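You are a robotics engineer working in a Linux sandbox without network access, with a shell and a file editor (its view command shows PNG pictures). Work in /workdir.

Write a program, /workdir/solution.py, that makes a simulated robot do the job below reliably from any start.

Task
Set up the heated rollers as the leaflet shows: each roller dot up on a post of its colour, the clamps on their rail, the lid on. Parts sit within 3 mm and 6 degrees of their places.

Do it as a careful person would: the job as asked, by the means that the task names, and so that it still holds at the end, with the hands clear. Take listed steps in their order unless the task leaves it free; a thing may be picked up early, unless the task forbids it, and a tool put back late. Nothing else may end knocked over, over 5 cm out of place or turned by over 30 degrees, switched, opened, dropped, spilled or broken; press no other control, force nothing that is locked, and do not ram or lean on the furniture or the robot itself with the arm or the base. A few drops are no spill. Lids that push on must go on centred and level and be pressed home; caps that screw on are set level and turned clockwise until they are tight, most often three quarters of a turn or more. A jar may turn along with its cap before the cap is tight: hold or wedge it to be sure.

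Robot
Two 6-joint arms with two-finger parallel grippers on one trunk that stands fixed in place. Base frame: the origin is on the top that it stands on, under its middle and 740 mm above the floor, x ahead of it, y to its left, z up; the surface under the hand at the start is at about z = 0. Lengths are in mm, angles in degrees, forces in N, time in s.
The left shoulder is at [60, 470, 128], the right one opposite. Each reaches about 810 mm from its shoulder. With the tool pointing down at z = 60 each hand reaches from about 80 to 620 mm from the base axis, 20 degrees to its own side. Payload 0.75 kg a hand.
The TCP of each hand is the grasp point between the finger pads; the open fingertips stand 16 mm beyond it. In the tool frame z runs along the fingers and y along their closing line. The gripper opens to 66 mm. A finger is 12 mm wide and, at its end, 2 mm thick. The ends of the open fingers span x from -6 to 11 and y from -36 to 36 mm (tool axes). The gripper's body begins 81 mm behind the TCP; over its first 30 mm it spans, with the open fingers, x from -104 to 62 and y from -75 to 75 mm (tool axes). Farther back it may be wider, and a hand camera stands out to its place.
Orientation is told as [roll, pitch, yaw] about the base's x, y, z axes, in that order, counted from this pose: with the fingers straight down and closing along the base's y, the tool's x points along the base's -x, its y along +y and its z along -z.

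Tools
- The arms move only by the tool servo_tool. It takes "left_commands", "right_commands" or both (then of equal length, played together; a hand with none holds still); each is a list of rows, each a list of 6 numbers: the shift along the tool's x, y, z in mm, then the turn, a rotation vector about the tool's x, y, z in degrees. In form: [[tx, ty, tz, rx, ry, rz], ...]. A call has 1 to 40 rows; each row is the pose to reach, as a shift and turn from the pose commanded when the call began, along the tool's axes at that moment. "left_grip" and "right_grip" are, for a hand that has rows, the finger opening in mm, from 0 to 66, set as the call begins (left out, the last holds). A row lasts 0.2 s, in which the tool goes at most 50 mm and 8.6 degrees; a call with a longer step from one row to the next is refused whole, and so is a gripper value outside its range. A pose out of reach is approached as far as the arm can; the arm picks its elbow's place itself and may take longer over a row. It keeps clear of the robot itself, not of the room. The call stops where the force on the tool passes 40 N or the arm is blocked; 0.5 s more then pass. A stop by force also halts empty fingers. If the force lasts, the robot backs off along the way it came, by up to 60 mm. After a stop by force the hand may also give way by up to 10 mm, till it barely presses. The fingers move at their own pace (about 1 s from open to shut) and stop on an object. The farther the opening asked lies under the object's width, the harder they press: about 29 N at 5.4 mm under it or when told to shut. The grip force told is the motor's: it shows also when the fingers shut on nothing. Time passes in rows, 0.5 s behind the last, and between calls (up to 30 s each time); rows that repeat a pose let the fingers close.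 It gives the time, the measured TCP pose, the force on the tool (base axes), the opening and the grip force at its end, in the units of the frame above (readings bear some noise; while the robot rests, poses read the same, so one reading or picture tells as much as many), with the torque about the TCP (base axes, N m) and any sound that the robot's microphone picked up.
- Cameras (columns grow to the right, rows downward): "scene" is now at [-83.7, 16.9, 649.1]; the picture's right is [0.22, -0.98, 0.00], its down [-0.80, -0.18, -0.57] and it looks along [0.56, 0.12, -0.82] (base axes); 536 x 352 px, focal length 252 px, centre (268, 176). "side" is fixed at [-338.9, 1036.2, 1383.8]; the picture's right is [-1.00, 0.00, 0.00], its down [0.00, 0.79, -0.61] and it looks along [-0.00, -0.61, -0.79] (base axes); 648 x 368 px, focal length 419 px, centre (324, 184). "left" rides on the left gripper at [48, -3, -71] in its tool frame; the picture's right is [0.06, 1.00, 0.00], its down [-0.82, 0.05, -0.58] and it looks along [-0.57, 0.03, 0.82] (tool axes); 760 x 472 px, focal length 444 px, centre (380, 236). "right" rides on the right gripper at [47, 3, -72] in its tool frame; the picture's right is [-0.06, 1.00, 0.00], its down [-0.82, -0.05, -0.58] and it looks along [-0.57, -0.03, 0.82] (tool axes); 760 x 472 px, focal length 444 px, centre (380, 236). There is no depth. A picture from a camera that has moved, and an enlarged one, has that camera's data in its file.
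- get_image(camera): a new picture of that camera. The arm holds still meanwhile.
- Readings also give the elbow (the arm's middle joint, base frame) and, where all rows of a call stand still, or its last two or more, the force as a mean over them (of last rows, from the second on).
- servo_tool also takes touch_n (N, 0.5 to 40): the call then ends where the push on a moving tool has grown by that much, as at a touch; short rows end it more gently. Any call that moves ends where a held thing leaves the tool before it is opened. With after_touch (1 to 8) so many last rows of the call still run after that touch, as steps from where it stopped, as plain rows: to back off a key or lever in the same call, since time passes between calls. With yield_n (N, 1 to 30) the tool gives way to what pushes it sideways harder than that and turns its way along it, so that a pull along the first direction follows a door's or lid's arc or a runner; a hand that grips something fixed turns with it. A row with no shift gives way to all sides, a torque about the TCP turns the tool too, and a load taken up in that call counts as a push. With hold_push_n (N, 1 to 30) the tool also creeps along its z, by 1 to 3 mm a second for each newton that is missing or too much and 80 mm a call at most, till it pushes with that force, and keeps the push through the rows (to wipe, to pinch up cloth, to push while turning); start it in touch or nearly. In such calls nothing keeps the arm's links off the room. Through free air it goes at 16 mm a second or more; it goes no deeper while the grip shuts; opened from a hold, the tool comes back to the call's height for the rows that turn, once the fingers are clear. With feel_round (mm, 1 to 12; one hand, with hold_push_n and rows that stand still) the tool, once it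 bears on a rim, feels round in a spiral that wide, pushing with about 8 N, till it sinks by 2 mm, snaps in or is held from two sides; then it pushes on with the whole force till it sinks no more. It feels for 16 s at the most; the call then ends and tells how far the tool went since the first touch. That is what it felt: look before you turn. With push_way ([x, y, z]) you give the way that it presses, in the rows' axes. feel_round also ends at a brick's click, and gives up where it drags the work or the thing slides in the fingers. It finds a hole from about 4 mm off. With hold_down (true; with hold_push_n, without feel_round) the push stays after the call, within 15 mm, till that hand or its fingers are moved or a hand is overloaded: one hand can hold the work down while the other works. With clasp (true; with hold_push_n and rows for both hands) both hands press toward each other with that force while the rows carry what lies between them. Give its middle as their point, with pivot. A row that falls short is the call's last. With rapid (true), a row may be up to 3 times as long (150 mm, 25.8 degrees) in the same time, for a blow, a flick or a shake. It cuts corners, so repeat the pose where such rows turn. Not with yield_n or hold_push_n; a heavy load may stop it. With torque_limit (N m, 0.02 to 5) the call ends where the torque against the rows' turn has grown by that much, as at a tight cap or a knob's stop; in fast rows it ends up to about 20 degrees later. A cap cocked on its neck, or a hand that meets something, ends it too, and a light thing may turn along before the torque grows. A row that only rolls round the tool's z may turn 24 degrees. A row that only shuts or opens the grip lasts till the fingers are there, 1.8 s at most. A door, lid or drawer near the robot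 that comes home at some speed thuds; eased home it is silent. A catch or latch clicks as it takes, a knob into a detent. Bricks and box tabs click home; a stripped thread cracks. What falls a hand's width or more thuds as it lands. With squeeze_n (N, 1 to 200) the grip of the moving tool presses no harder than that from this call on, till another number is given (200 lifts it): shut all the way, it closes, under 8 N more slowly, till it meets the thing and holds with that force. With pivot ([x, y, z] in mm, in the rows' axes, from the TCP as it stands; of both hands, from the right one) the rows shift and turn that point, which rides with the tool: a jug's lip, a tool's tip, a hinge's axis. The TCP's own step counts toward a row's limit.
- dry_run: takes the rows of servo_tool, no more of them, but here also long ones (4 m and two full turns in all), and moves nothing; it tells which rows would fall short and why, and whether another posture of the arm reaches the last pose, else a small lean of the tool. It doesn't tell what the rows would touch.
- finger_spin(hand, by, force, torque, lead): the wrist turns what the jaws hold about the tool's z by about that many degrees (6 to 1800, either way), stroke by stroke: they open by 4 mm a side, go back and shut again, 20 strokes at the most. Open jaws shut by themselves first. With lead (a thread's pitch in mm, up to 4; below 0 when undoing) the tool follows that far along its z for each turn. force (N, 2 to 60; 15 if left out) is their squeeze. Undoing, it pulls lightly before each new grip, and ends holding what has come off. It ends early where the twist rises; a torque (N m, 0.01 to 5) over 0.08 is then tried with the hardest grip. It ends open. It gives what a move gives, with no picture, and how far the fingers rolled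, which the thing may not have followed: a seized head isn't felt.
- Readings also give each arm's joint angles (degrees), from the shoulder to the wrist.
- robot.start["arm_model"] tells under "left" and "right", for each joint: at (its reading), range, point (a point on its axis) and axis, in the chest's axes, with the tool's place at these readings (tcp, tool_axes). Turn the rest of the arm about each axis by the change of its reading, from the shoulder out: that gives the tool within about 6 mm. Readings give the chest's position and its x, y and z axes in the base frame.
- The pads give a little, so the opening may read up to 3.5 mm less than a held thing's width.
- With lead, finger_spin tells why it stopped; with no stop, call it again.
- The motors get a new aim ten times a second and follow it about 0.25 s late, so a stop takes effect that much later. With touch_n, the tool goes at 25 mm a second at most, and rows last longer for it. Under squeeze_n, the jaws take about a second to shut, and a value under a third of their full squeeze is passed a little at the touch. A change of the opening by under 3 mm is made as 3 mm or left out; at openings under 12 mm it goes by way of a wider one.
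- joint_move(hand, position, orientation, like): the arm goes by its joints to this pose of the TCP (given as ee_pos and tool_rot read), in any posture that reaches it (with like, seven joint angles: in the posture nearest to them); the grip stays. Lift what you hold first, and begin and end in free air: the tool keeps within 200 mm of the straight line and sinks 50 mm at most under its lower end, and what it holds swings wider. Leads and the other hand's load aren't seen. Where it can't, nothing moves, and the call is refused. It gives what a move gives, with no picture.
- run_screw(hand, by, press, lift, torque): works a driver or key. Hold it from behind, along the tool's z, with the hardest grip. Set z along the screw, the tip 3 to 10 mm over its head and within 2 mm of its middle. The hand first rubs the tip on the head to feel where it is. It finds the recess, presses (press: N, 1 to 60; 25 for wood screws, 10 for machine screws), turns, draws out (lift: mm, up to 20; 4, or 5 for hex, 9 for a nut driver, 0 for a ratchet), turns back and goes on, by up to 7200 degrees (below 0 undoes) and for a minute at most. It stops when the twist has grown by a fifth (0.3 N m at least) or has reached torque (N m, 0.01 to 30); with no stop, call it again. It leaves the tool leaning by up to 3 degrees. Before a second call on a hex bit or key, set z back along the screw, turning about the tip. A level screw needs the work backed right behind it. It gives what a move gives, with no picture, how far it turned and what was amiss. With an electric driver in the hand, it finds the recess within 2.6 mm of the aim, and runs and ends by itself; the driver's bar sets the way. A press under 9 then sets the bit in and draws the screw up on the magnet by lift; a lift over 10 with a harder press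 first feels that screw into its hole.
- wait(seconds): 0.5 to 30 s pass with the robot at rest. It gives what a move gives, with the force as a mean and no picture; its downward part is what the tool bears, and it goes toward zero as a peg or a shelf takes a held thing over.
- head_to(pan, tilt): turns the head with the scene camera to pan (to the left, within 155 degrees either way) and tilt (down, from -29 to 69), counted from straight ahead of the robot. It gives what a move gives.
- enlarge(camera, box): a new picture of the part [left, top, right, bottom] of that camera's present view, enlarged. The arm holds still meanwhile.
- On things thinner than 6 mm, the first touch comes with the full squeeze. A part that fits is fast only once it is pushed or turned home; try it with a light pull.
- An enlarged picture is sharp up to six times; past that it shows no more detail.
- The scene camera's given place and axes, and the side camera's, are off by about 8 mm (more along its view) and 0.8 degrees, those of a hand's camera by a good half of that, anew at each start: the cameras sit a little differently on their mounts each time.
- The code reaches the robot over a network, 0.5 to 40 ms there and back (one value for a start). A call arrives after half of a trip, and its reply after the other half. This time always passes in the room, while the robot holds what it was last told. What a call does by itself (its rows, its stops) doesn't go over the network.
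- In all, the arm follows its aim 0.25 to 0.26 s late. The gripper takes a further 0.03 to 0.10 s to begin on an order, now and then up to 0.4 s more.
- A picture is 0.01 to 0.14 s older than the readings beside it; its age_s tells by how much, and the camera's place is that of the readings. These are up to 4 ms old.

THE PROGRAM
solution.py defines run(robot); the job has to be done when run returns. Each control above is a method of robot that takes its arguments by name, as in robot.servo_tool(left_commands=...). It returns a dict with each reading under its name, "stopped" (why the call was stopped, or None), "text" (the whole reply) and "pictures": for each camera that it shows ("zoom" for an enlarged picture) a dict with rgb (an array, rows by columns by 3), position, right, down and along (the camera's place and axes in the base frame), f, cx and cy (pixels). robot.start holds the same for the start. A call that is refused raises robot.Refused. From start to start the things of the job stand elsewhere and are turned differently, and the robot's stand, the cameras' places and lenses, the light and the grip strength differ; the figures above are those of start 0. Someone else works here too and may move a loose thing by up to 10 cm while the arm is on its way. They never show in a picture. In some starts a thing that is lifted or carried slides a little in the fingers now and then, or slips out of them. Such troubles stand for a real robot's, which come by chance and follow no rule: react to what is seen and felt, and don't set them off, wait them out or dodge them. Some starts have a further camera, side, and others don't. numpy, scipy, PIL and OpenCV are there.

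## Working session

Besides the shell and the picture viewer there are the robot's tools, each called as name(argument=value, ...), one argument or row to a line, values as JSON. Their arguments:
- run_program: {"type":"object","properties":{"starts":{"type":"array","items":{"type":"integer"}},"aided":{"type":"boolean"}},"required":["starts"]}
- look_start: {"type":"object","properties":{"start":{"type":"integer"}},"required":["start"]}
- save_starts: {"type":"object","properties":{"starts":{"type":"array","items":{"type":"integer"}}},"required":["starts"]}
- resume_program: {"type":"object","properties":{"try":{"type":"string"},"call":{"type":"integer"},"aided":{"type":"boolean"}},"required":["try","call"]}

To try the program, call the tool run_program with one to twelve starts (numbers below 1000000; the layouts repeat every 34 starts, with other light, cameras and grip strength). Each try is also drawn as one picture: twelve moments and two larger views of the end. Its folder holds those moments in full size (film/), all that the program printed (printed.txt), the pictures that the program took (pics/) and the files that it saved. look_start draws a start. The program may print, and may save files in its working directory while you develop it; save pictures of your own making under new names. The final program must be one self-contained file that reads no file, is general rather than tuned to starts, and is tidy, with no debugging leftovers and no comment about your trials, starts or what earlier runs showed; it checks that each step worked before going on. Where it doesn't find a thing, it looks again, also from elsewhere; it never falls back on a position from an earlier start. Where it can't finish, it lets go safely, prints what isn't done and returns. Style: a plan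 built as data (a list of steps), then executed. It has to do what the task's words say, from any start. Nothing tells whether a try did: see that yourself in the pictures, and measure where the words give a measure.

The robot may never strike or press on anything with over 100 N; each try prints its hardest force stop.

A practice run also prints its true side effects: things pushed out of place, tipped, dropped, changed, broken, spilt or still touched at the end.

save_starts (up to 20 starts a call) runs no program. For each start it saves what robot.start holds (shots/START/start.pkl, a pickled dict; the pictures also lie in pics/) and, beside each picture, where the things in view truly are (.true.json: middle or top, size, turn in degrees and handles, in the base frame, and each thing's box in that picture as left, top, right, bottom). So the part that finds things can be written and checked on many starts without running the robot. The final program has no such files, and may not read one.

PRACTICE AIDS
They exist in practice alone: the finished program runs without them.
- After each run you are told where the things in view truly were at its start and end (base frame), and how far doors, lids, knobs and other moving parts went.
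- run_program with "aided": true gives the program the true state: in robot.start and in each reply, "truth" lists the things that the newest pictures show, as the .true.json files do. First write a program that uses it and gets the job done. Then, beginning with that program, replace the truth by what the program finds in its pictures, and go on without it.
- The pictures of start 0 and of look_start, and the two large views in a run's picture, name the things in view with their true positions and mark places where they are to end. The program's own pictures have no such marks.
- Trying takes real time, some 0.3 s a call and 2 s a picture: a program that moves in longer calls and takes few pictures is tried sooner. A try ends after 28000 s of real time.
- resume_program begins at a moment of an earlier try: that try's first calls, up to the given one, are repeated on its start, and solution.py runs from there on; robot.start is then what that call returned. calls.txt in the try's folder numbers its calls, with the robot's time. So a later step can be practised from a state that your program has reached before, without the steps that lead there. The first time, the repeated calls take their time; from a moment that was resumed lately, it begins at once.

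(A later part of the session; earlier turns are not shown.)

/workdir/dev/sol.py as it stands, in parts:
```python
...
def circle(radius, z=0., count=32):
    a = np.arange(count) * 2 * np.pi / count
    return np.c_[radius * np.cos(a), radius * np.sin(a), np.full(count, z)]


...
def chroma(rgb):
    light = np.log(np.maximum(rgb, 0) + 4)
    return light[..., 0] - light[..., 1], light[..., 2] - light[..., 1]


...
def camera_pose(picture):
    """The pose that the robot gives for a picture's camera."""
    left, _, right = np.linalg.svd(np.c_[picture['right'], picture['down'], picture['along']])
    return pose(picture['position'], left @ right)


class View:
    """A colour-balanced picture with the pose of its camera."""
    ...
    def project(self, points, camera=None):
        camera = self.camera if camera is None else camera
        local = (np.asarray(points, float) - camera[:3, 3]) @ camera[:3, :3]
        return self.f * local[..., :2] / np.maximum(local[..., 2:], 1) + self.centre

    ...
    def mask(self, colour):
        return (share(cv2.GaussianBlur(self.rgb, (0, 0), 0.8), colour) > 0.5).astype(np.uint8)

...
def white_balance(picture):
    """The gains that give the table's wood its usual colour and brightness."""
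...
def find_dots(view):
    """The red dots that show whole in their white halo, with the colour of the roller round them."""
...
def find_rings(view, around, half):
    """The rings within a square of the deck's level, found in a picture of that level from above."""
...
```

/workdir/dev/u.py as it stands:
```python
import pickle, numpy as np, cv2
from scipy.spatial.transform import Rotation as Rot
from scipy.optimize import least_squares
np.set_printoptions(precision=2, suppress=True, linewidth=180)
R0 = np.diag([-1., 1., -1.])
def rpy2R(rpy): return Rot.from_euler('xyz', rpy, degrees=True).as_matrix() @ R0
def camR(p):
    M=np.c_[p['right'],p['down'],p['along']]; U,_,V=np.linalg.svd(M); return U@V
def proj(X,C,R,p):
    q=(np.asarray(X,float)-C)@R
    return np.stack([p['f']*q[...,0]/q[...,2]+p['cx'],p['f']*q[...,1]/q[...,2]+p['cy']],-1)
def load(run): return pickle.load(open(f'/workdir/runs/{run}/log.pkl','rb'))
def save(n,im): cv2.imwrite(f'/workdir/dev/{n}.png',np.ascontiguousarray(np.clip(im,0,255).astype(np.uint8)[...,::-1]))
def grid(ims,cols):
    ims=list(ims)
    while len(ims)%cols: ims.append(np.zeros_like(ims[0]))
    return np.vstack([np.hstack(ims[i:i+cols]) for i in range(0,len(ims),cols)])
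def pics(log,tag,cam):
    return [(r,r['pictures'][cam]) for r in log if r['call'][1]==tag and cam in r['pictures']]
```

run_program(
  starts=[3,4,5,9,13,15,18],
)

```text
start 3: the program ran to its end; ended at 5 s after 10 calls; force stops 0; side effects: none; picture: runs/008_start3/film.png
truly, at the start (base frame, mm): roller heater middle [339.0, -35.0, 47.0], turned -3.0 degrees; large purple hair roller middle [281.0, -185.0, 35.0], turned 90.0 degrees; large purple hair roller middle [397.0, -235.0, 35.0], turned 90.0 degrees; large purple hair roller middle [339.0, -285.0, 35.0], turned 90.0 degrees; large purple hair roller middle [455.0, -335.0, 35.0], turned 90.0 degrees; medium pink hair roller middle [455.0, -185.0, 35.0], turned 90.0 degrees; medium pink hair roller middle [339.0, -235.0, 35.0], turned 90.0 degrees; medium pink hair roller middle [397.0, -285.0, 35.0], turned 90.0 degrees; medium pink hair roller middle [187.0, -281.0, 13.0], turned -3.0 degrees; small teal hair roller middle [339.0, -185.0, 35.0], turned 90.0 degrees; small teal hair roller middle [455.0, -235.0, 35.0], turned 90.0 degrees; small teal hair roller middle [201.0, -361.0, 10.0], turned 53.0 degrees; small teal hair roller middle [397.0, -335.0, 35.0], turned 90.0 degrees; small teal hair roller middle [397.0, -185.0, 35.0], turned 90.0 degrees; yellow roller clamp middle [266.0, -251.0, 23.0], turned -105.0 degrees; yellow roller clamp middle [339.0, -383.0, 23.0], turned -15.0 degrees
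truly, at the end (base frame, mm): roller heater middle [339.0, -35.0, 47.0], turned -3.0 degrees; large purple hair roller middle [281.0, -185.0, 35.0], turned 90.0 degrees; large purple hair roller middle [397.0, -235.0, 35.0], turned 90.0 degrees; large purple hair roller middle [339.0, -285.0, 35.0], turned 90.0 degrees; large purple hair roller middle [455.0, -335.0, 35.0], turned 90.0 degrees; medium pink hair roller middle [455.0, -185.0, 35.0], turned 90.0 degrees; medium pink hair roller middle [339.0, -235.0, 35.0], turned 90.0 degrees; medium pink hair roller middle [397.0, -285.0, 35.0], turned 90.0 degrees; medium pink hair roller middle [187.0, -281.0, 13.0], turned -3.0 degrees; small teal hair roller middle [339.0, -185.0, 35.0], turned 90.0 degrees; small teal hair roller middle [455.0, -235.0, 35.0], turned 90.0 degrees; small teal hair roller middle [201.0, -361.0, 10.0], turned 53.0 degrees; small teal hair roller middle [397.0, -335.0, 35.0], turned 90.0 degrees; small teal hair roller middle [397.0, -185.0, 35.0], turned 90.0 degrees; yellow roller clamp middle [266.0, -251.0, 23.0], turned -105.0 degrees; yellow roller clamp middle [339.0, -383.0, 23.0], turned -15.0 degrees
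11 [(-412.0, 256.0, [371, 112, 505, 200]), (-412.0, -96.0, [371, 200, 505, 288])]

start 4: the program ran to its end; ended at 5 s after 8 calls; force stops 0; side effects: none; picture: runs/008_start4/film.png
truly, at the start (base frame, mm): roller heater middle [294.0, 134.0, 47.0], turned 19.0 degrees; large purple hair roller middle [281.0, -185.0, 35.0], turned 90.0 degrees; large purple hair roller middle [397.0, -235.0, 35.0], turned 90.0 degrees; large purple hair roller middle [339.0, -285.0, 35.0], turned 90.0 degrees; large purple hair roller middle [455.0, -335.0, 35.0], turned 90.0 degrees; medium pink hair roller middle [455.0, -185.0, 35.0], turned 90.0 degrees; medium pink hair roller middle [339.0, -235.0, 35.0], turned 90.0 degrees; medium pink hair roller middle [397.0, -285.0, 35.0], turned 90.0 degrees; medium pink hair roller middle [198.0, -205.0, 31.0], turned 25.0 degrees; small teal hair roller middle [339.0, -185.0, 35.0], turned 90.0 degrees; small teal hair roller middle [455.0, -235.0, 35.0], turned 90.0 degrees; small teal hair roller middle [133.0, -371.0, 31.0], turned 152.0 degrees; small teal hair roller middle [397.0, -335.0, 35.0], turned 90.0 degrees; small teal hair roller middle [397.0, -185.0, 35.0], turned 90.0 degrees; yellow roller clamp middle [238.0, -283.0, 21.0], turned 19.0 degrees; yellow roller clamp middle [339.0, -383.0, 23.0], turned -15.0 degrees
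truly, at the end (base frame, mm): roller heater middle [294.0, 134.0, 47.0], turned 19.0 degrees; large purple hair roller middle [281.0, -185.0, 35.0], turned 90.0 degrees; large purple hair roller middle [397.0, -235.0, 35.0], turned 90.0 degrees; large purple hair roller middle [339.0, -285.0, 35.0], turned 90.0 degrees; large purple hair roller middle [455.0, -335.0, 35.0], turned 90.0 degrees; medium pink hair roller middle [455.0, -185.0, 35.0], turned 90.0 degrees; medium pink hair roller middle [339.0, -235.0, 35.0], turned 90.0 degrees; medium pink hair roller middle [397.0, -285.0, 35.0], turned 90.0 degrees; medium pink hair roller middle [198.0, -205.0, 31.0], turned 25.0 degrees; small teal hair roller middle [339.0, -185.0, 35.0], turned 90.0 degrees; small teal hair roller middle [455.0, -235.0, 35.0], turned 90.0 degrees; small teal hair roller middle [133.0, -371.0, 31.0], turned 152.0 degrees; small teal hair roller middle [397.0, -335.0, 35.0], turned 90.0 degrees; small teal hair roller middle [397.0, -185.0, 35.0], turned 90.0 degrees; yellow roller clamp middle [238.0, -283.0, 21.0], turned 19.0 degrees; yellow roller clamp middle [339.0, -383.0, 23.0], turned -15.0 degrees
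9 [(-128.0, 268.0, [300, 109, 434, 197]), (-128.0, -84.0, [300, 197, 434, 285])]

start 5: the program ran to its end; ended at 7 s after 8 calls; force stops 0; side effects: none; picture: runs/008_start5/film.png
truly, at the start (base frame, mm): roller heater middle [308.0, 109.0, 47.0], turned 19.0 degrees; large purple hair roller middle [281.0, -185.0, 35.0], turned 90.0 degrees; large purple hair roller middle [397.0, -235.0, 35.0], turned 90.0 degrees; large purple hair roller middle [339.0, -285.0, 35.0], turned 90.0 degrees; large purple hair roller middle [455.0, -335.0, 35.0], turned 90.0 degrees; medium pink hair roller middle [455.0, -185.0, 35.0], turned 90.0 degrees; medium pink hair roller middle [339.0, -235.0, 35.0], turned 90.0 degrees; medium pink hair roller middle [397.0, -285.0, 35.0], turned 90.0 degrees; medium pink hair roller middle [276.0, -250.0, 35.0], turned 22.0 degrees; small teal hair roller middle [339.0, -185.0, 35.0], turned 90.0 degrees; small teal hair roller middle [455.0, -235.0, 35.0], turned 90.0 degrees; small teal hair roller middle [277.0, -389.0, 35.0], turned -70.0 degrees; small teal hair roller middle [397.0, -335.0, 35.0], turned 90.0 degrees; small teal hair roller middle [397.0, -185.0, 35.0], turned 90.0 degrees; yellow roller clamp middle [196.0, -385.0, 19.0], turned 164.0 degrees; yellow roller clamp middle [339.0, -383.0, 23.0], turned -15.0 degrees
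truly, at the end (base frame, mm): roller heater middle [308.0, 109.0, 47.0], turned 19.0 degrees; large purple hair roller middle [281.0, -185.0, 35.0], turned 90.0 degrees; large purple hair roller middle [397.0, -235.0, 35.0], turned 90.0 degrees; large purple hair roller middle [339.0, -285.0, 35.0], turned 90.0 degrees; large purple hair roller middle [455.0, -335.0, 35.0], turned 90.0 degrees; medium pink hair roller middle [455.0, -185.0, 35.0], turned 90.0 degrees; medium pink hair roller middle [339.0, -235.0, 35.0], turned 90.0 degrees; medium pink hair roller middle [397.0, -285.0, 35.0], turned 90.0 degrees; medium pink hair roller middle [276.0, -250.0, 35.0], turned 22.0 degrees; small teal hair roller middle [339.0, -185.0, 35.0], turned 90.0 degrees; small teal hair roller middle [455.0, -235.0, 35.0], turned 90.0 degrees; small teal hair roller middle [277.0, -389.0, 35.0], turned -70.0 degrees; small teal hair roller middle [397.0, -335.0, 35.0], turned 90.0 degrees; small teal hair roller middle [397.0, -185.0, 35.0], turned 90.0 degrees; yellow roller clamp middle [196.0, -385.0, 19.0], turned 164.0 degrees; yellow roller clamp middle [339.0, -383.0, 23.0], turned -15.0 degrees
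9 [(-128.0, 268.0, [300, 109, 434, 197]), (-128.0, -84.0, [300, 197, 434, 285])]

start 9: the program ran to its end; ended at 5 s after 10 calls; force stops 0; side effects: none; picture: runs/008_start9/film.png
truly, at the start (base frame, mm): roller heater middle [300.0, 41.0, 47.0], turned 87.0 degrees; large purple hair roller middle [281.0, -185.0, 35.0], turned 90.0 degrees; large purple hair roller middle [397.0, -235.0, 35.0], turned 90.0 degrees; large purple hair roller middle [339.0, -285.0, 35.0], turned 90.0 degrees; large purple hair roller middle [455.0, -335.0, 35.0], turned 90.0 degrees; medium pink hair roller middle [455.0, -185.0, 35.0], turned 90.0 degrees; medium pink hair roller middle [339.0, -235.0, 35.0], turned 90.0 degrees; medium pink hair roller middle [397.0, -285.0, 35.0], turned 90.0 degrees; medium pink hair roller middle [184.0, -409.0, 31.0], turned -78.0 degrees; small teal hair roller middle [339.0, -185.0, 35.0], turned 90.0 degrees; small teal hair roller middle [455.0, -235.0, 35.0], turned 90.0 degrees; small teal hair roller middle [127.0, -236.0, 31.0], turned -81.0 degrees; small teal hair roller middle [397.0, -335.0, 35.0], turned 90.0 degrees; small teal hair roller middle [397.0, -185.0, 35.0], turned 90.0 degrees; yellow roller clamp middle [85.0, -191.0, 19.0], turned 76.0 degrees; yellow roller clamp middle [339.0, -383.0, 23.0], turned -15.0 degrees
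truly, at the end (base frame, mm): roller heater middle [300.0, 41.0, 47.0], turned 87.0 degrees; large purple hair roller middle [281.0, -185.0, 35.0], turned 90.0 degrees; large purple hair roller middle [397.0, -235.0, 35.0], turned 90.0 degrees; large purple hair roller middle [339.0, -285.0, 35.0], turned 90.0 degrees; large purple hair roller middle [455.0, -335.0, 35.0], turned 90.0 degrees; medium pink hair roller middle [455.0, -185.0, 35.0], turned 90.0 degrees; medium pink hair roller middle [339.0, -235.0, 35.0], turned 90.0 degrees; medium pink hair roller middle [397.0, -285.0, 35.0], turned 90.0 degrees; medium pink hair roller middle [184.0, -409.0, 31.0], turned -78.0 degrees; small teal hair roller middle [339.0, -185.0, 35.0], turned 90.0 degrees; small teal hair roller middle [455.0, -235.0, 35.0], turned 90.0 degrees; small teal hair roller middle [127.0, -236.0, 31.0], turned -81.0 degrees; small teal hair roller middle [397.0, -335.0, 35.0], turned 90.0 degrees; small teal hair roller middle [397.0, -185.0, 35.0], turned 90.0 degrees; yellow roller clamp middle [85.0, -191.0, 19.0], turned 76.0 degrees; yellow roller clamp middle [339.0, -383.0, 23.0], turned -15.0 degrees
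11 [(-400.0, 264.0, [368, 110, 502, 198]), (-400.0, -88.0, [368, 198, 502, 286])]

start 13: the program ran to its end; ended at 5 s after 10 calls; force stops 0; side effects: none; picture: runs/008_start13/film.png
truly, at the start (base frame, mm): roller heater middle [346.0, -47.0, 47.0], turned 180.0 degrees; large purple hair roller middle [281.0, -185.0, 35.0], turned 90.0 degrees; large purple hair roller middle [397.0, -235.0, 35.0], turned 90.0 degrees; large purple hair roller middle [339.0, -285.0, 35.0], turned 90.0 degrees; large purple hair roller middle [455.0, -335.0, 35.0], turned 90.0 degrees; medium pink hair roller middle [455.0, -185.0, 35.0], turned 90.0 degrees; medium pink hair roller middle [339.0, -235.0, 35.0], turned 90.0 degrees; medium pink hair roller middle [397.0, -285.0, 35.0], turned 90.0 degrees; medium pink hair roller middle [178.0, -268.0, 31.0], turned 14.0 degrees; small teal hair roller middle [339.0, -185.0, 35.0], turned 90.0 degrees; small teal hair roller middle [455.0, -235.0, 35.0], turned 90.0 degrees; small teal hair roller middle [176.0, -349.0, 31.0], turned -68.0 degrees; small teal hair roller middle [397.0, -335.0, 35.0], turned 90.0 degrees; small teal hair roller middle [397.0, -185.0, 35.0], turned 90.0 degrees; yellow roller clamp middle [139.0, -329.0, 19.0], turned -167.0 degrees; yellow roller clamp middle [339.0, -383.0, 23.0], turned -15.0 degrees
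truly, at the end (base frame, mm): roller heater middle [346.0, -47.0, 47.0], turned 180.0 degrees; large purple hair roller middle [281.0, -185.0, 35.0], turned 90.0 degrees; large purple hair roller middle [397.0, -235.0, 35.0], turned 90.0 degrees; large purple hair roller middle [339.0, -285.0, 35.0], turned 90.0 degrees; large purple hair roller middle [455.0, -335.0, 35.0], turned 90.0 degrees; medium pink hair roller middle [455.0, -185.0, 35.0], turned 90.0 degrees; medium pink hair roller middle [339.0, -235.0, 35.0], turned 90.0 degrees; medium pink hair roller middle [397.0, -285.0, 35.0], turned 90.0 degrees; medium pink hair roller middle [178.0, -268.0, 31.0], turned 14.0 degrees; small teal hair roller middle [339.0, -185.0, 35.0], turned 90.0 degrees; small teal hair roller middle [455.0, -235.0, 35.0], turned 90.0 degrees; small teal hair roller middle [176.0, -349.0, 31.0], turned -68.0 degrees; small teal hair roller middle [397.0, -335.0, 35.0], turned 90.0 degrees; small teal hair roller middle [397.0, -185.0, 35.0], turned 90.0 degrees; yellow roller clamp middle [139.0, -329.0, 19.0], turned -167.0 degrees; yellow roller clamp middle [339.0, -383.0, 23.0], turned -15.0 degrees
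11 [(-404.0, 260.0, [369, 111, 503, 199]), (-404.0, -92.0, [369, 199, 503, 287])]

start 15: the program ran to its end; ended at 5 s after 10 calls; force stops 0; side effects: none; picture: runs/008_start15/film.png
truly, at the start (base frame, mm): roller heater middle [317.0, 50.0, 47.0], turned 98.0 degrees; large purple hair roller middle [281.0, -185.0, 35.0], turned 90.0 degrees; large purple hair roller middle [397.0, -235.0, 35.0], turned 90.0 degrees; large purple hair roller middle [339.0, -285.0, 35.0], turned 90.0 degrees; large purple hair roller middle [455.0, -335.0, 35.0], turned 90.0 degrees; medium pink hair roller middle [455.0, -185.0, 35.0], turned 90.0 degrees; medium pink hair roller middle [339.0, -235.0, 35.0], turned 90.0 degrees; medium pink hair roller middle [397.0, -285.0, 35.0], turned 90.0 degrees; medium pink hair roller middle [290.0, -234.0, 35.0], turned -21.0 degrees; small teal hair roller middle [339.0, -185.0, 35.0], turned 90.0 degrees; small teal hair roller middle [455.0, -235.0, 35.0], turned 90.0 degrees; small teal hair roller middle [190.0, -362.0, 10.0], turned 136.0 degrees; small teal hair roller middle [397.0, -335.0, 35.0], turned 90.0 degrees; small teal hair roller middle [397.0, -185.0, 35.0], turned 90.0 degrees; yellow roller clamp middle [271.0, -295.0, 23.0], turned -75.0 degrees; yellow roller clamp middle [339.0, -383.0, 23.0], turned -15.0 degrees
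truly, at the end (base frame, mm): roller heater middle [317.0, 50.0, 47.0], turned 98.0 degrees; large purple hair roller middle [281.0, -185.0, 35.0], turned 90.0 degrees; large purple hair roller middle [397.0, -235.0, 35.0], turned 90.0 degrees; large purple hair roller middle [339.0, -285.0, 35.0], turned 90.0 degrees; large purple hair roller middle [455.0, -335.0, 35.0], turned 90.0 degrees; medium pink hair roller middle [455.0, -185.0, 35.0], turned 90.0 degrees; medium pink hair roller middle [339.0, -235.0, 35.0], turned 90.0 degrees; medium pink hair roller middle [397.0, -285.0, 35.0], turned 90.0 degrees; medium pink hair roller middle [290.0, -234.0, 35.0], turned -21.0 degrees; small teal hair roller middle [339.0, -185.0, 35.0], turned 90.0 degrees; small teal hair roller middle [455.0, -235.0, 35.0], turned 90.0 degrees; small teal hair roller middle [190.0, -362.0, 10.0], turned 136.0 degrees; small teal hair roller middle [397.0, -335.0, 35.0], turned 90.0 degrees; small teal hair roller middle [397.0, -185.0, 35.0], turned 90.0 degrees; yellow roller clamp middle [271.0, -295.0, 23.0], turned -75.0 degrees; yellow roller clamp middle [339.0, -383.0, 23.0], turned -15.0 degrees
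11 [(-420.0, 248.0, [373, 114, 507, 202]), (-420.0, -104.0, [373, 202, 507, 290])]

start 18: the program ran to its end; ended at 4 s after 10 calls; force stops 0; side effects: none; picture: runs/008_start18/film.png
truly, at the start (base frame, mm): roller heater middle [218.0, 79.0, 47.0], turned 136.0 degrees; large purple hair roller middle [231.0, -185.0, 35.0], turned 90.0 degrees; large purple hair roller middle [347.0, -235.0, 35.0], turned 90.0 degrees; large purple hair roller middle [289.0, -285.0, 35.0], turned 90.0 degrees; large purple hair roller middle [405.0, -335.0, 35.0], turned 90.0 degrees; medium pink hair roller middle [405.0, -185.0, 35.0], turned 90.0 degrees; medium pink hair roller middle [289.0, -235.0, 35.0], turned 90.0 degrees; medium pink hair roller middle [347.0, -285.0, 35.0], turned 90.0 degrees; medium pink hair roller middle [225.0, -264.0, 35.0], turned -41.0 degrees; small teal hair roller middle [289.0, -185.0, 35.0], turned 90.0 degrees; small teal hair roller middle [405.0, -235.0, 35.0], turned 90.0 degrees; small teal hair roller middle [146.0, -243.0, 31.0], turned 149.0 degrees; small teal hair roller middle [347.0, -335.0, 35.0], turned 90.0 degrees; small teal hair roller middle [347.0, -185.0, 35.0], turned 90.0 degrees; yellow roller clamp middle [128.0, -315.0, 19.0], turned -24.0 degrees; yellow roller clamp middle [289.0, -383.0, 23.0], turned -15.0 degrees
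truly, at the end (base frame, mm): roller heater middle [218.0, 79.0, 47.0], turned 136.0 degrees; large purple hair roller middle [231.0, -185.0, 35.0], turned 90.0 degrees; large purple hair roller middle [347.0, -235.0, 35.0], turned 90.0 degrees; large purple hair roller middle [289.0, -285.0, 35.0], turned 90.0 degrees; large purple hair roller middle [405.0, -335.0, 35.0], turned 90.0 degrees; medium pink hair roller middle [405.0, -185.0, 35.0], turned 90.0 degrees; medium pink hair roller middle [289.0, -235.0, 35.0], turned 90.0 degrees; medium pink hair roller middle [347.0, -285.0, 35.0], turned 90.0 degrees; medium pink hair roller middle [225.0, -264.0, 35.0], turned -41.0 degrees; small teal hair roller middle [289.0, -185.0, 35.0], turned 90.0 degrees; small teal hair roller middle [405.0, -235.0, 35.0], turned 90.0 degrees; small teal hair roller middle [146.0, -243.0, 31.0], turned 149.0 degrees; small teal hair roller middle [347.0, -335.0, 35.0], turned 90.0 degrees; small teal hair roller middle [347.0, -185.0, 35.0], turned 90.0 degrees; yellow roller clamp middle [128.0, -315.0, 19.0], turned -24.0 degrees; yellow roller clamp middle [289.0, -383.0, 23.0], turned -15.0 degrees
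11 [(-400.0, 264.0, [368, 110, 502, 198]), (-400.0, -88.0, [368, 198, 502, 286])]
```

```bash
cd /workdir/dev && cat > s1.py <<'E'
from sol import *
from u import *
import time
ims=[]
for s in (3,4,5,9,13,15,18):
    p,_=pickle.load(open(f'/workdir/runs/008_start{s}/scene.pkl','rb'))
    t0=time.time(); v=View(p,camera_pose(p),white_balance(p)); t1=time.time()
    d=find_dots(v); t2=time.time(); r=find_rings(v,(290,40),300); t3=time.time()
    print(s,len(d),len(r),[m.colour[:2] for m in d],[m.colour[:2] for m in r],'%.1f %.1f %.1f'%(t1-t0,t2-t1,t3-t2))
    im=np.clip(v.rgb*1.3,0,255).astype(np.uint8).copy()
    for m in d+r: cv2.circle(im,tuple(np.round(m.pixel).astype(int)),9 if not m.ring else 3,{'purple':(120,0,255),'pink':(255,0,0),'teal':(0,255,0),'':(255,255,0)}[m.colour],1 if not m.ring else -1)
    ims.append(im[400:1150,750:1850])
save('g',grid(ims[:2]+ims[3:5],2))
E
python s1.py
```

```text
3 13 13 ['', 'pi', 'te', 'pu', 'te', 'pu', 'pi', 'te', 'te', 'pi', 'pu', 'pu', 'pi'] ['pu', 'pu', 'pu', 'pu', 'pi', 'pi', 'pi', 'pi', 'te', 'te', 'te', 'te', 'te'] 0.2 0.1 0.2
4 14 13 ['', 'pu', 'pi', 'te', 'pu', 'pi', 'te', 'te', 'te', 'pi', 'pu', 'pu', 'pi', 'te'] ['pu', 'pu', 'pu', 'pu', 'pi', 'pi', 'pi', 'pi', 'te', 'te', 'te', 'te', 'te'] 0.1 0.1 0.2
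5 20 13 ['', '', '', '', '', 'pi', 'pi', 'te', 'pu', 'te', 'pu', 'pi', 'te', 'te', 'pi', 'pu', 'pu', 'pi', 'te', ''] ['pu', 'pu', 'pu', 'pu', 'pi', 'pi', 'pi', 'pi', 'te', 'te', 'te', 'te', 'te'] 0.1 0.1 0.2
9 14 13 ['', 'te', 'pu', 'pi', 'pu', 'pi', 'te', 'te', 'pu', 'te', 'pi', 'pu', 'pi', 'te'] ['pu', 'pu', 'pu', 'pu', 'pi', 'pi', 'pi', 'pi', 'te', 'te', 'te', 'te', 'te'] 0.1 0.1 0.2
13 22 13 ['', '', '', '', '', '', '', '', 'pi', 'te', 'pu', 'te', 'pu', 'pi', 'te', 'te', 'pi', 'pu', 'pu', 'pi', 'te', ''] ['pu', 'pu', 'pu', 'pu', 'pi', 'pi', 'pi', 'pi', 'te', 'te', 'te', 'te', 'te'] 0.1 0.1 0.2
15 33 13 ['', '', '', '', '', '', 'pi', 'pi', '', 'te', 'pu', 'pi', 'pi', 'te', 'te', 'pu', 'pi', 'pu', 'te', 'pi', 'pu', '', '', '', '', '', '', '', '', '', '', '', ''] ['pu', 'pu', 'pu', 'pu', 'pi', 'pi', 'pi', 'pi', 'te', 'te', 'te', 'te', 'te'] 0.1 0.1 0.2
18 23 13 ['', '', '', '', '', '', 'pi', 'pi', '', '', 'pu', 'pi', 'te', 'te', 'pu', 'pi', 'te', 'pi', 'pu', 'te', 'pu', 'pi', 'te'] ['pu', 'pu', 'pu', 'pu', 'pi', 'pi', 'pi', 'pi', 'te', 'te', 'te', 'te', 'te'] 0.1 0.1 0.2
```

View /workdir/dev/g.png

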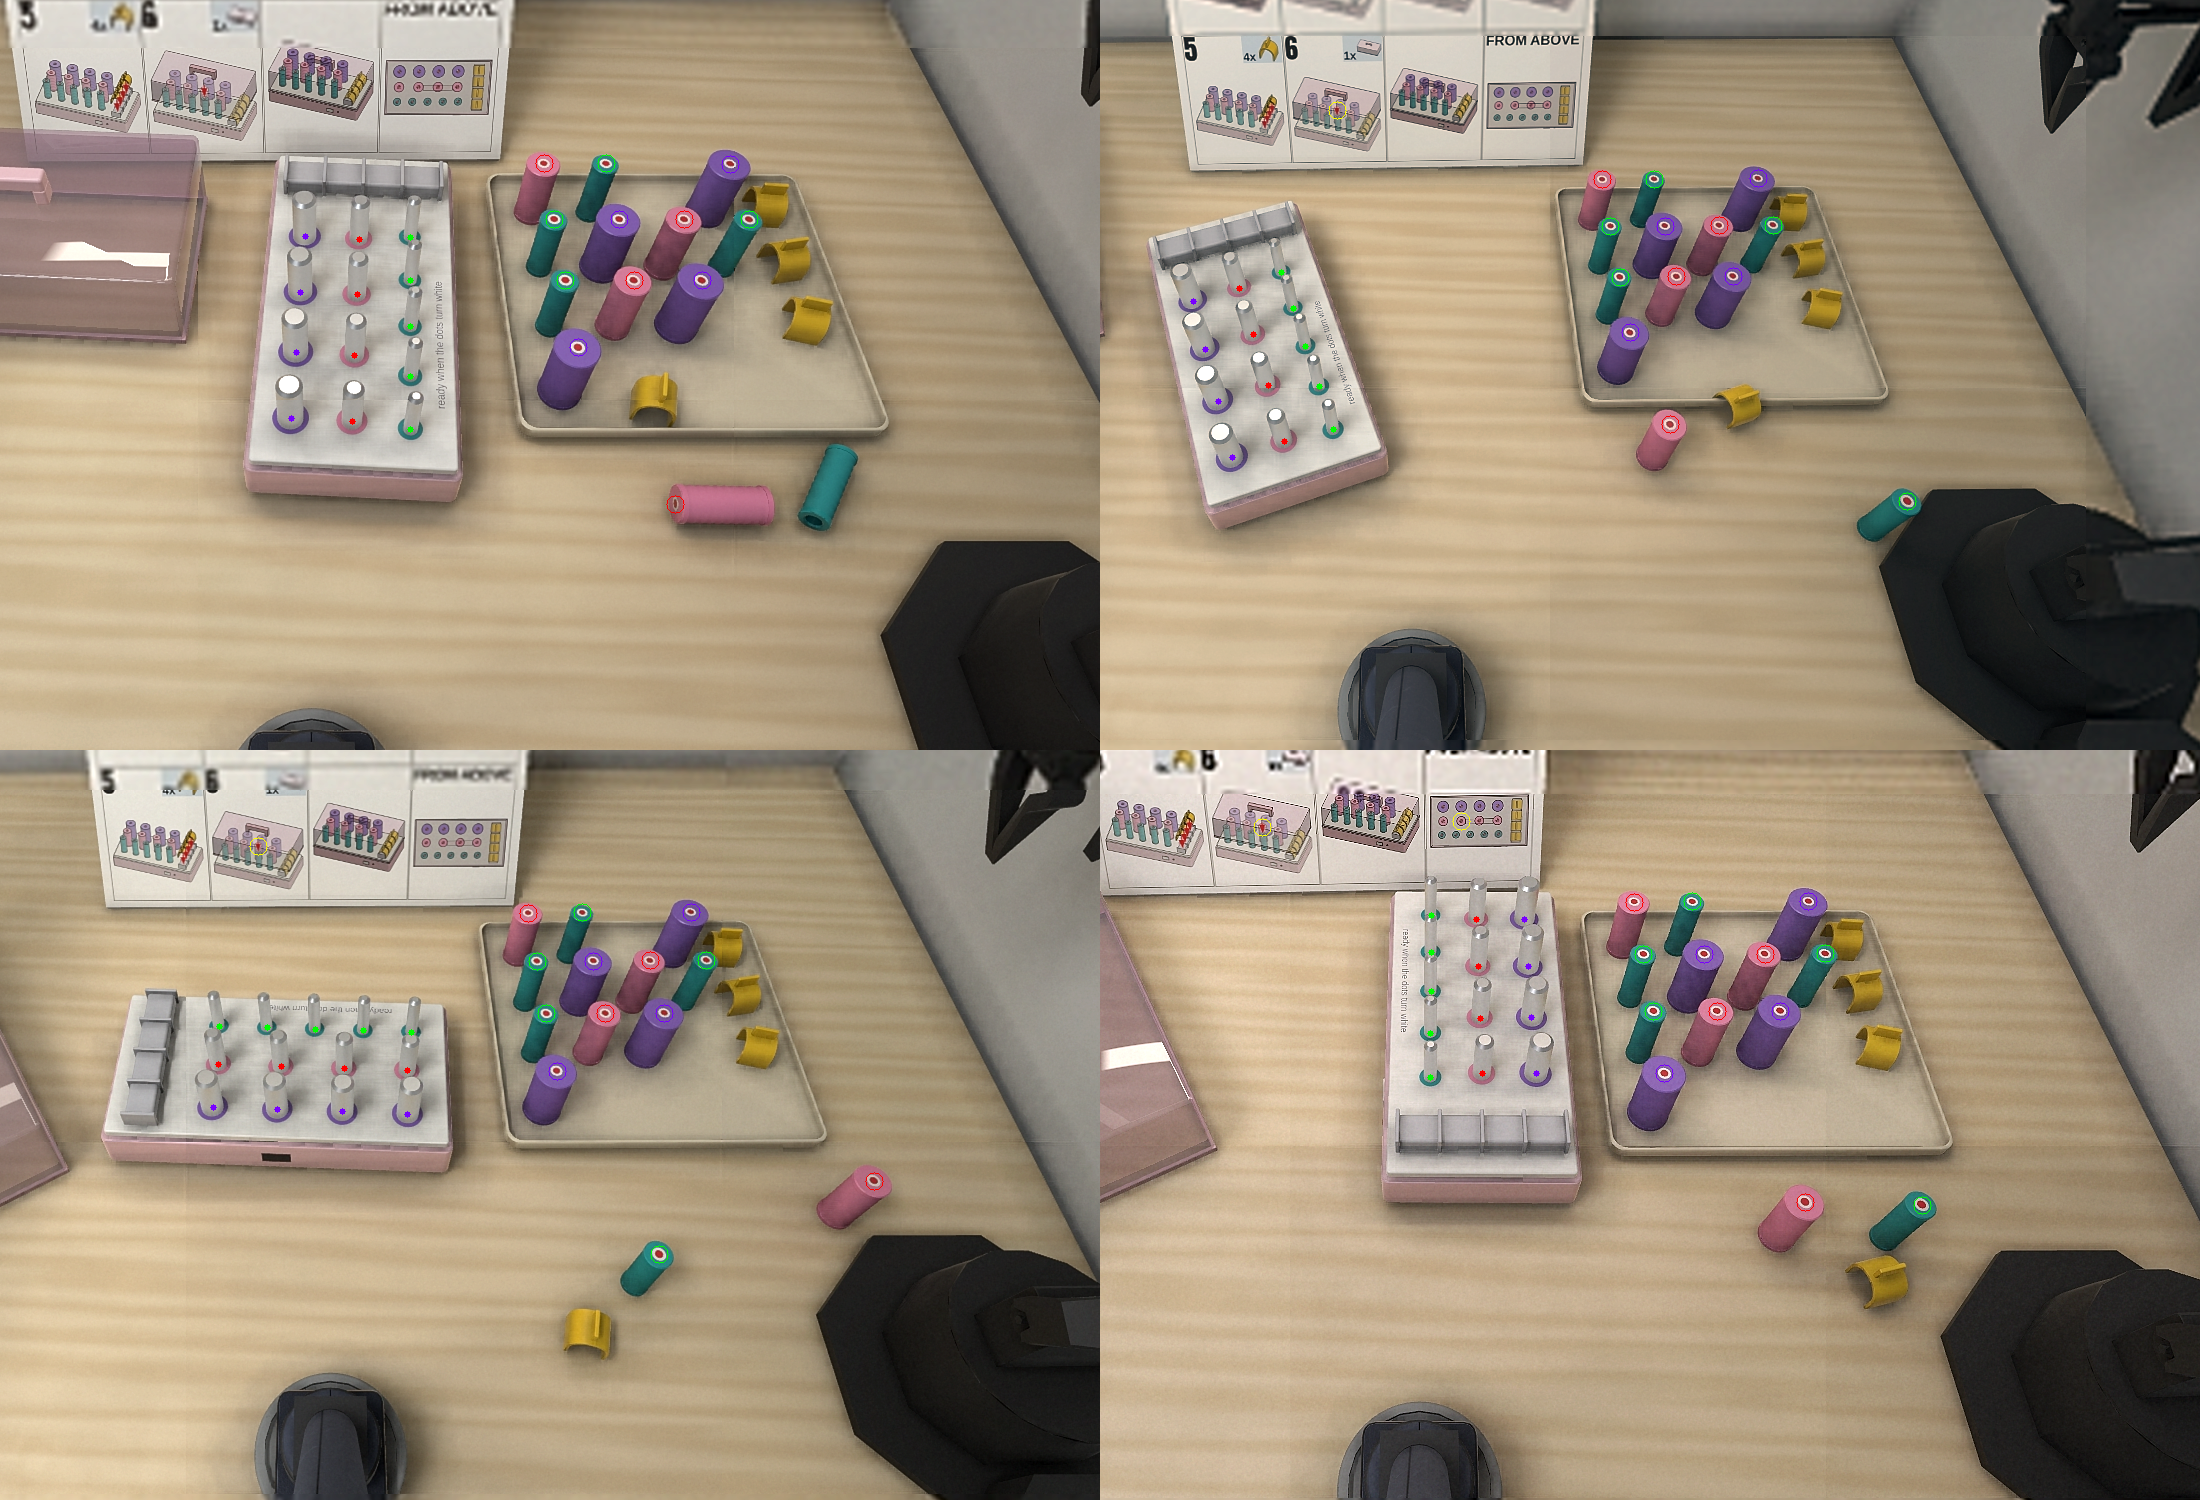

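```bash
cd /workdir/dev && cat > s2.py <<'E'
from sol import *
from u import *
ims=[];ims2=[]
for s in (3,4,5,9,13,15,18):
    p,_=pickle.load(open(f'/workdir/runs/008_start{s}/scene.pkl','rb'))
    v=View(p,camera_pose(p),white_balance(p))
    im=np.clip(v.rgb*.6,0,255).astype(np.uint8).copy()
    for c,col in (('lid',(0,120,255)),('purple',(160,0,255)),('pink',(255,0,0)),('teal',(0,255,0)),('clamp',(255,255,0))): im[v.mask(c)>0]=col
    ims.append(cv2.resize(im[330:1150,250:1900],None,fx=.62,fy=.62,interpolation=cv2.INTER_AREA))
    u_,v_=chroma(cv2.GaussianBlur(v.rgb,(0,0),2))
    c=np.stack([128+u_*300,128+0*u_,200+v_*400],-1)
    ims2.append(cv2.resize(np.clip(c,0,255).astype(np.uint8)[330:1150,250:1900],None,fx=.62,fy=.62,interpolation=cv2.INTER_AREA))
    for nm,P in (('wood',(120,-100,0)),('wood2',(150,250,0)),('wood3',(120,100,0)),('tray',(280,-340,4)),('tray',(460,-290,4))):
        q=v.project(np.array(P,float)).astype(int); print(nm,np.array([u_[q[1],q[0]],v_[q[1],q[0]]]),end=' ')
    print()
save('g',grid(ims[:6],2)); save('g2',grid(ims2[:6],2))
E
python s2.py
```

```text
wood [ 0.1 -0.2] wood2 [ 0.11 -0.22] wood3 [ 0.1  -0.19] tray [ 0.07 -0.15] tray [ 0.07 -0.14] 
wood [ 0.12 -0.22] wood2 [ 0.11 -0.21] wood3 [ 0.12 -0.21] tray [ 0.07 -0.16] tray [ 0.27 -0.01] 
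wood [ 0.11 -0.18] wood2 [ 0.11 -0.2 ] wood3 [ 0.12 -0.21] tray [ 0.08 -0.14] tray [ 0.08 -0.13] 
wood [ 0.1 -0.2] wood2 [ 0.1 -0.2] wood3 [ 0.12 -0.22] tray [ 0.06 -0.16] tray [ 0.06 -0.14] 
wood [ 0.12 -0.21] wood2 [ 0.12 -0.19] wood3 [ 0.11 -0.16] tray [ 0.08 -0.14] tray [ 0.09 -0.14] 
wood [ 0.11 -0.18] wood2 [ 0.1  -0.19] wood3 [ 0.12 -0.22] tray [ 0.07 -0.14] tray [ 0.07 -0.13] 
wood [ 0.11 -0.21] wood2 [ 0.12 -0.21] wood3 [ 0.22 -0.09] tray [ 0.06 -0.16] tray [ 0.07 -0.15] 
```

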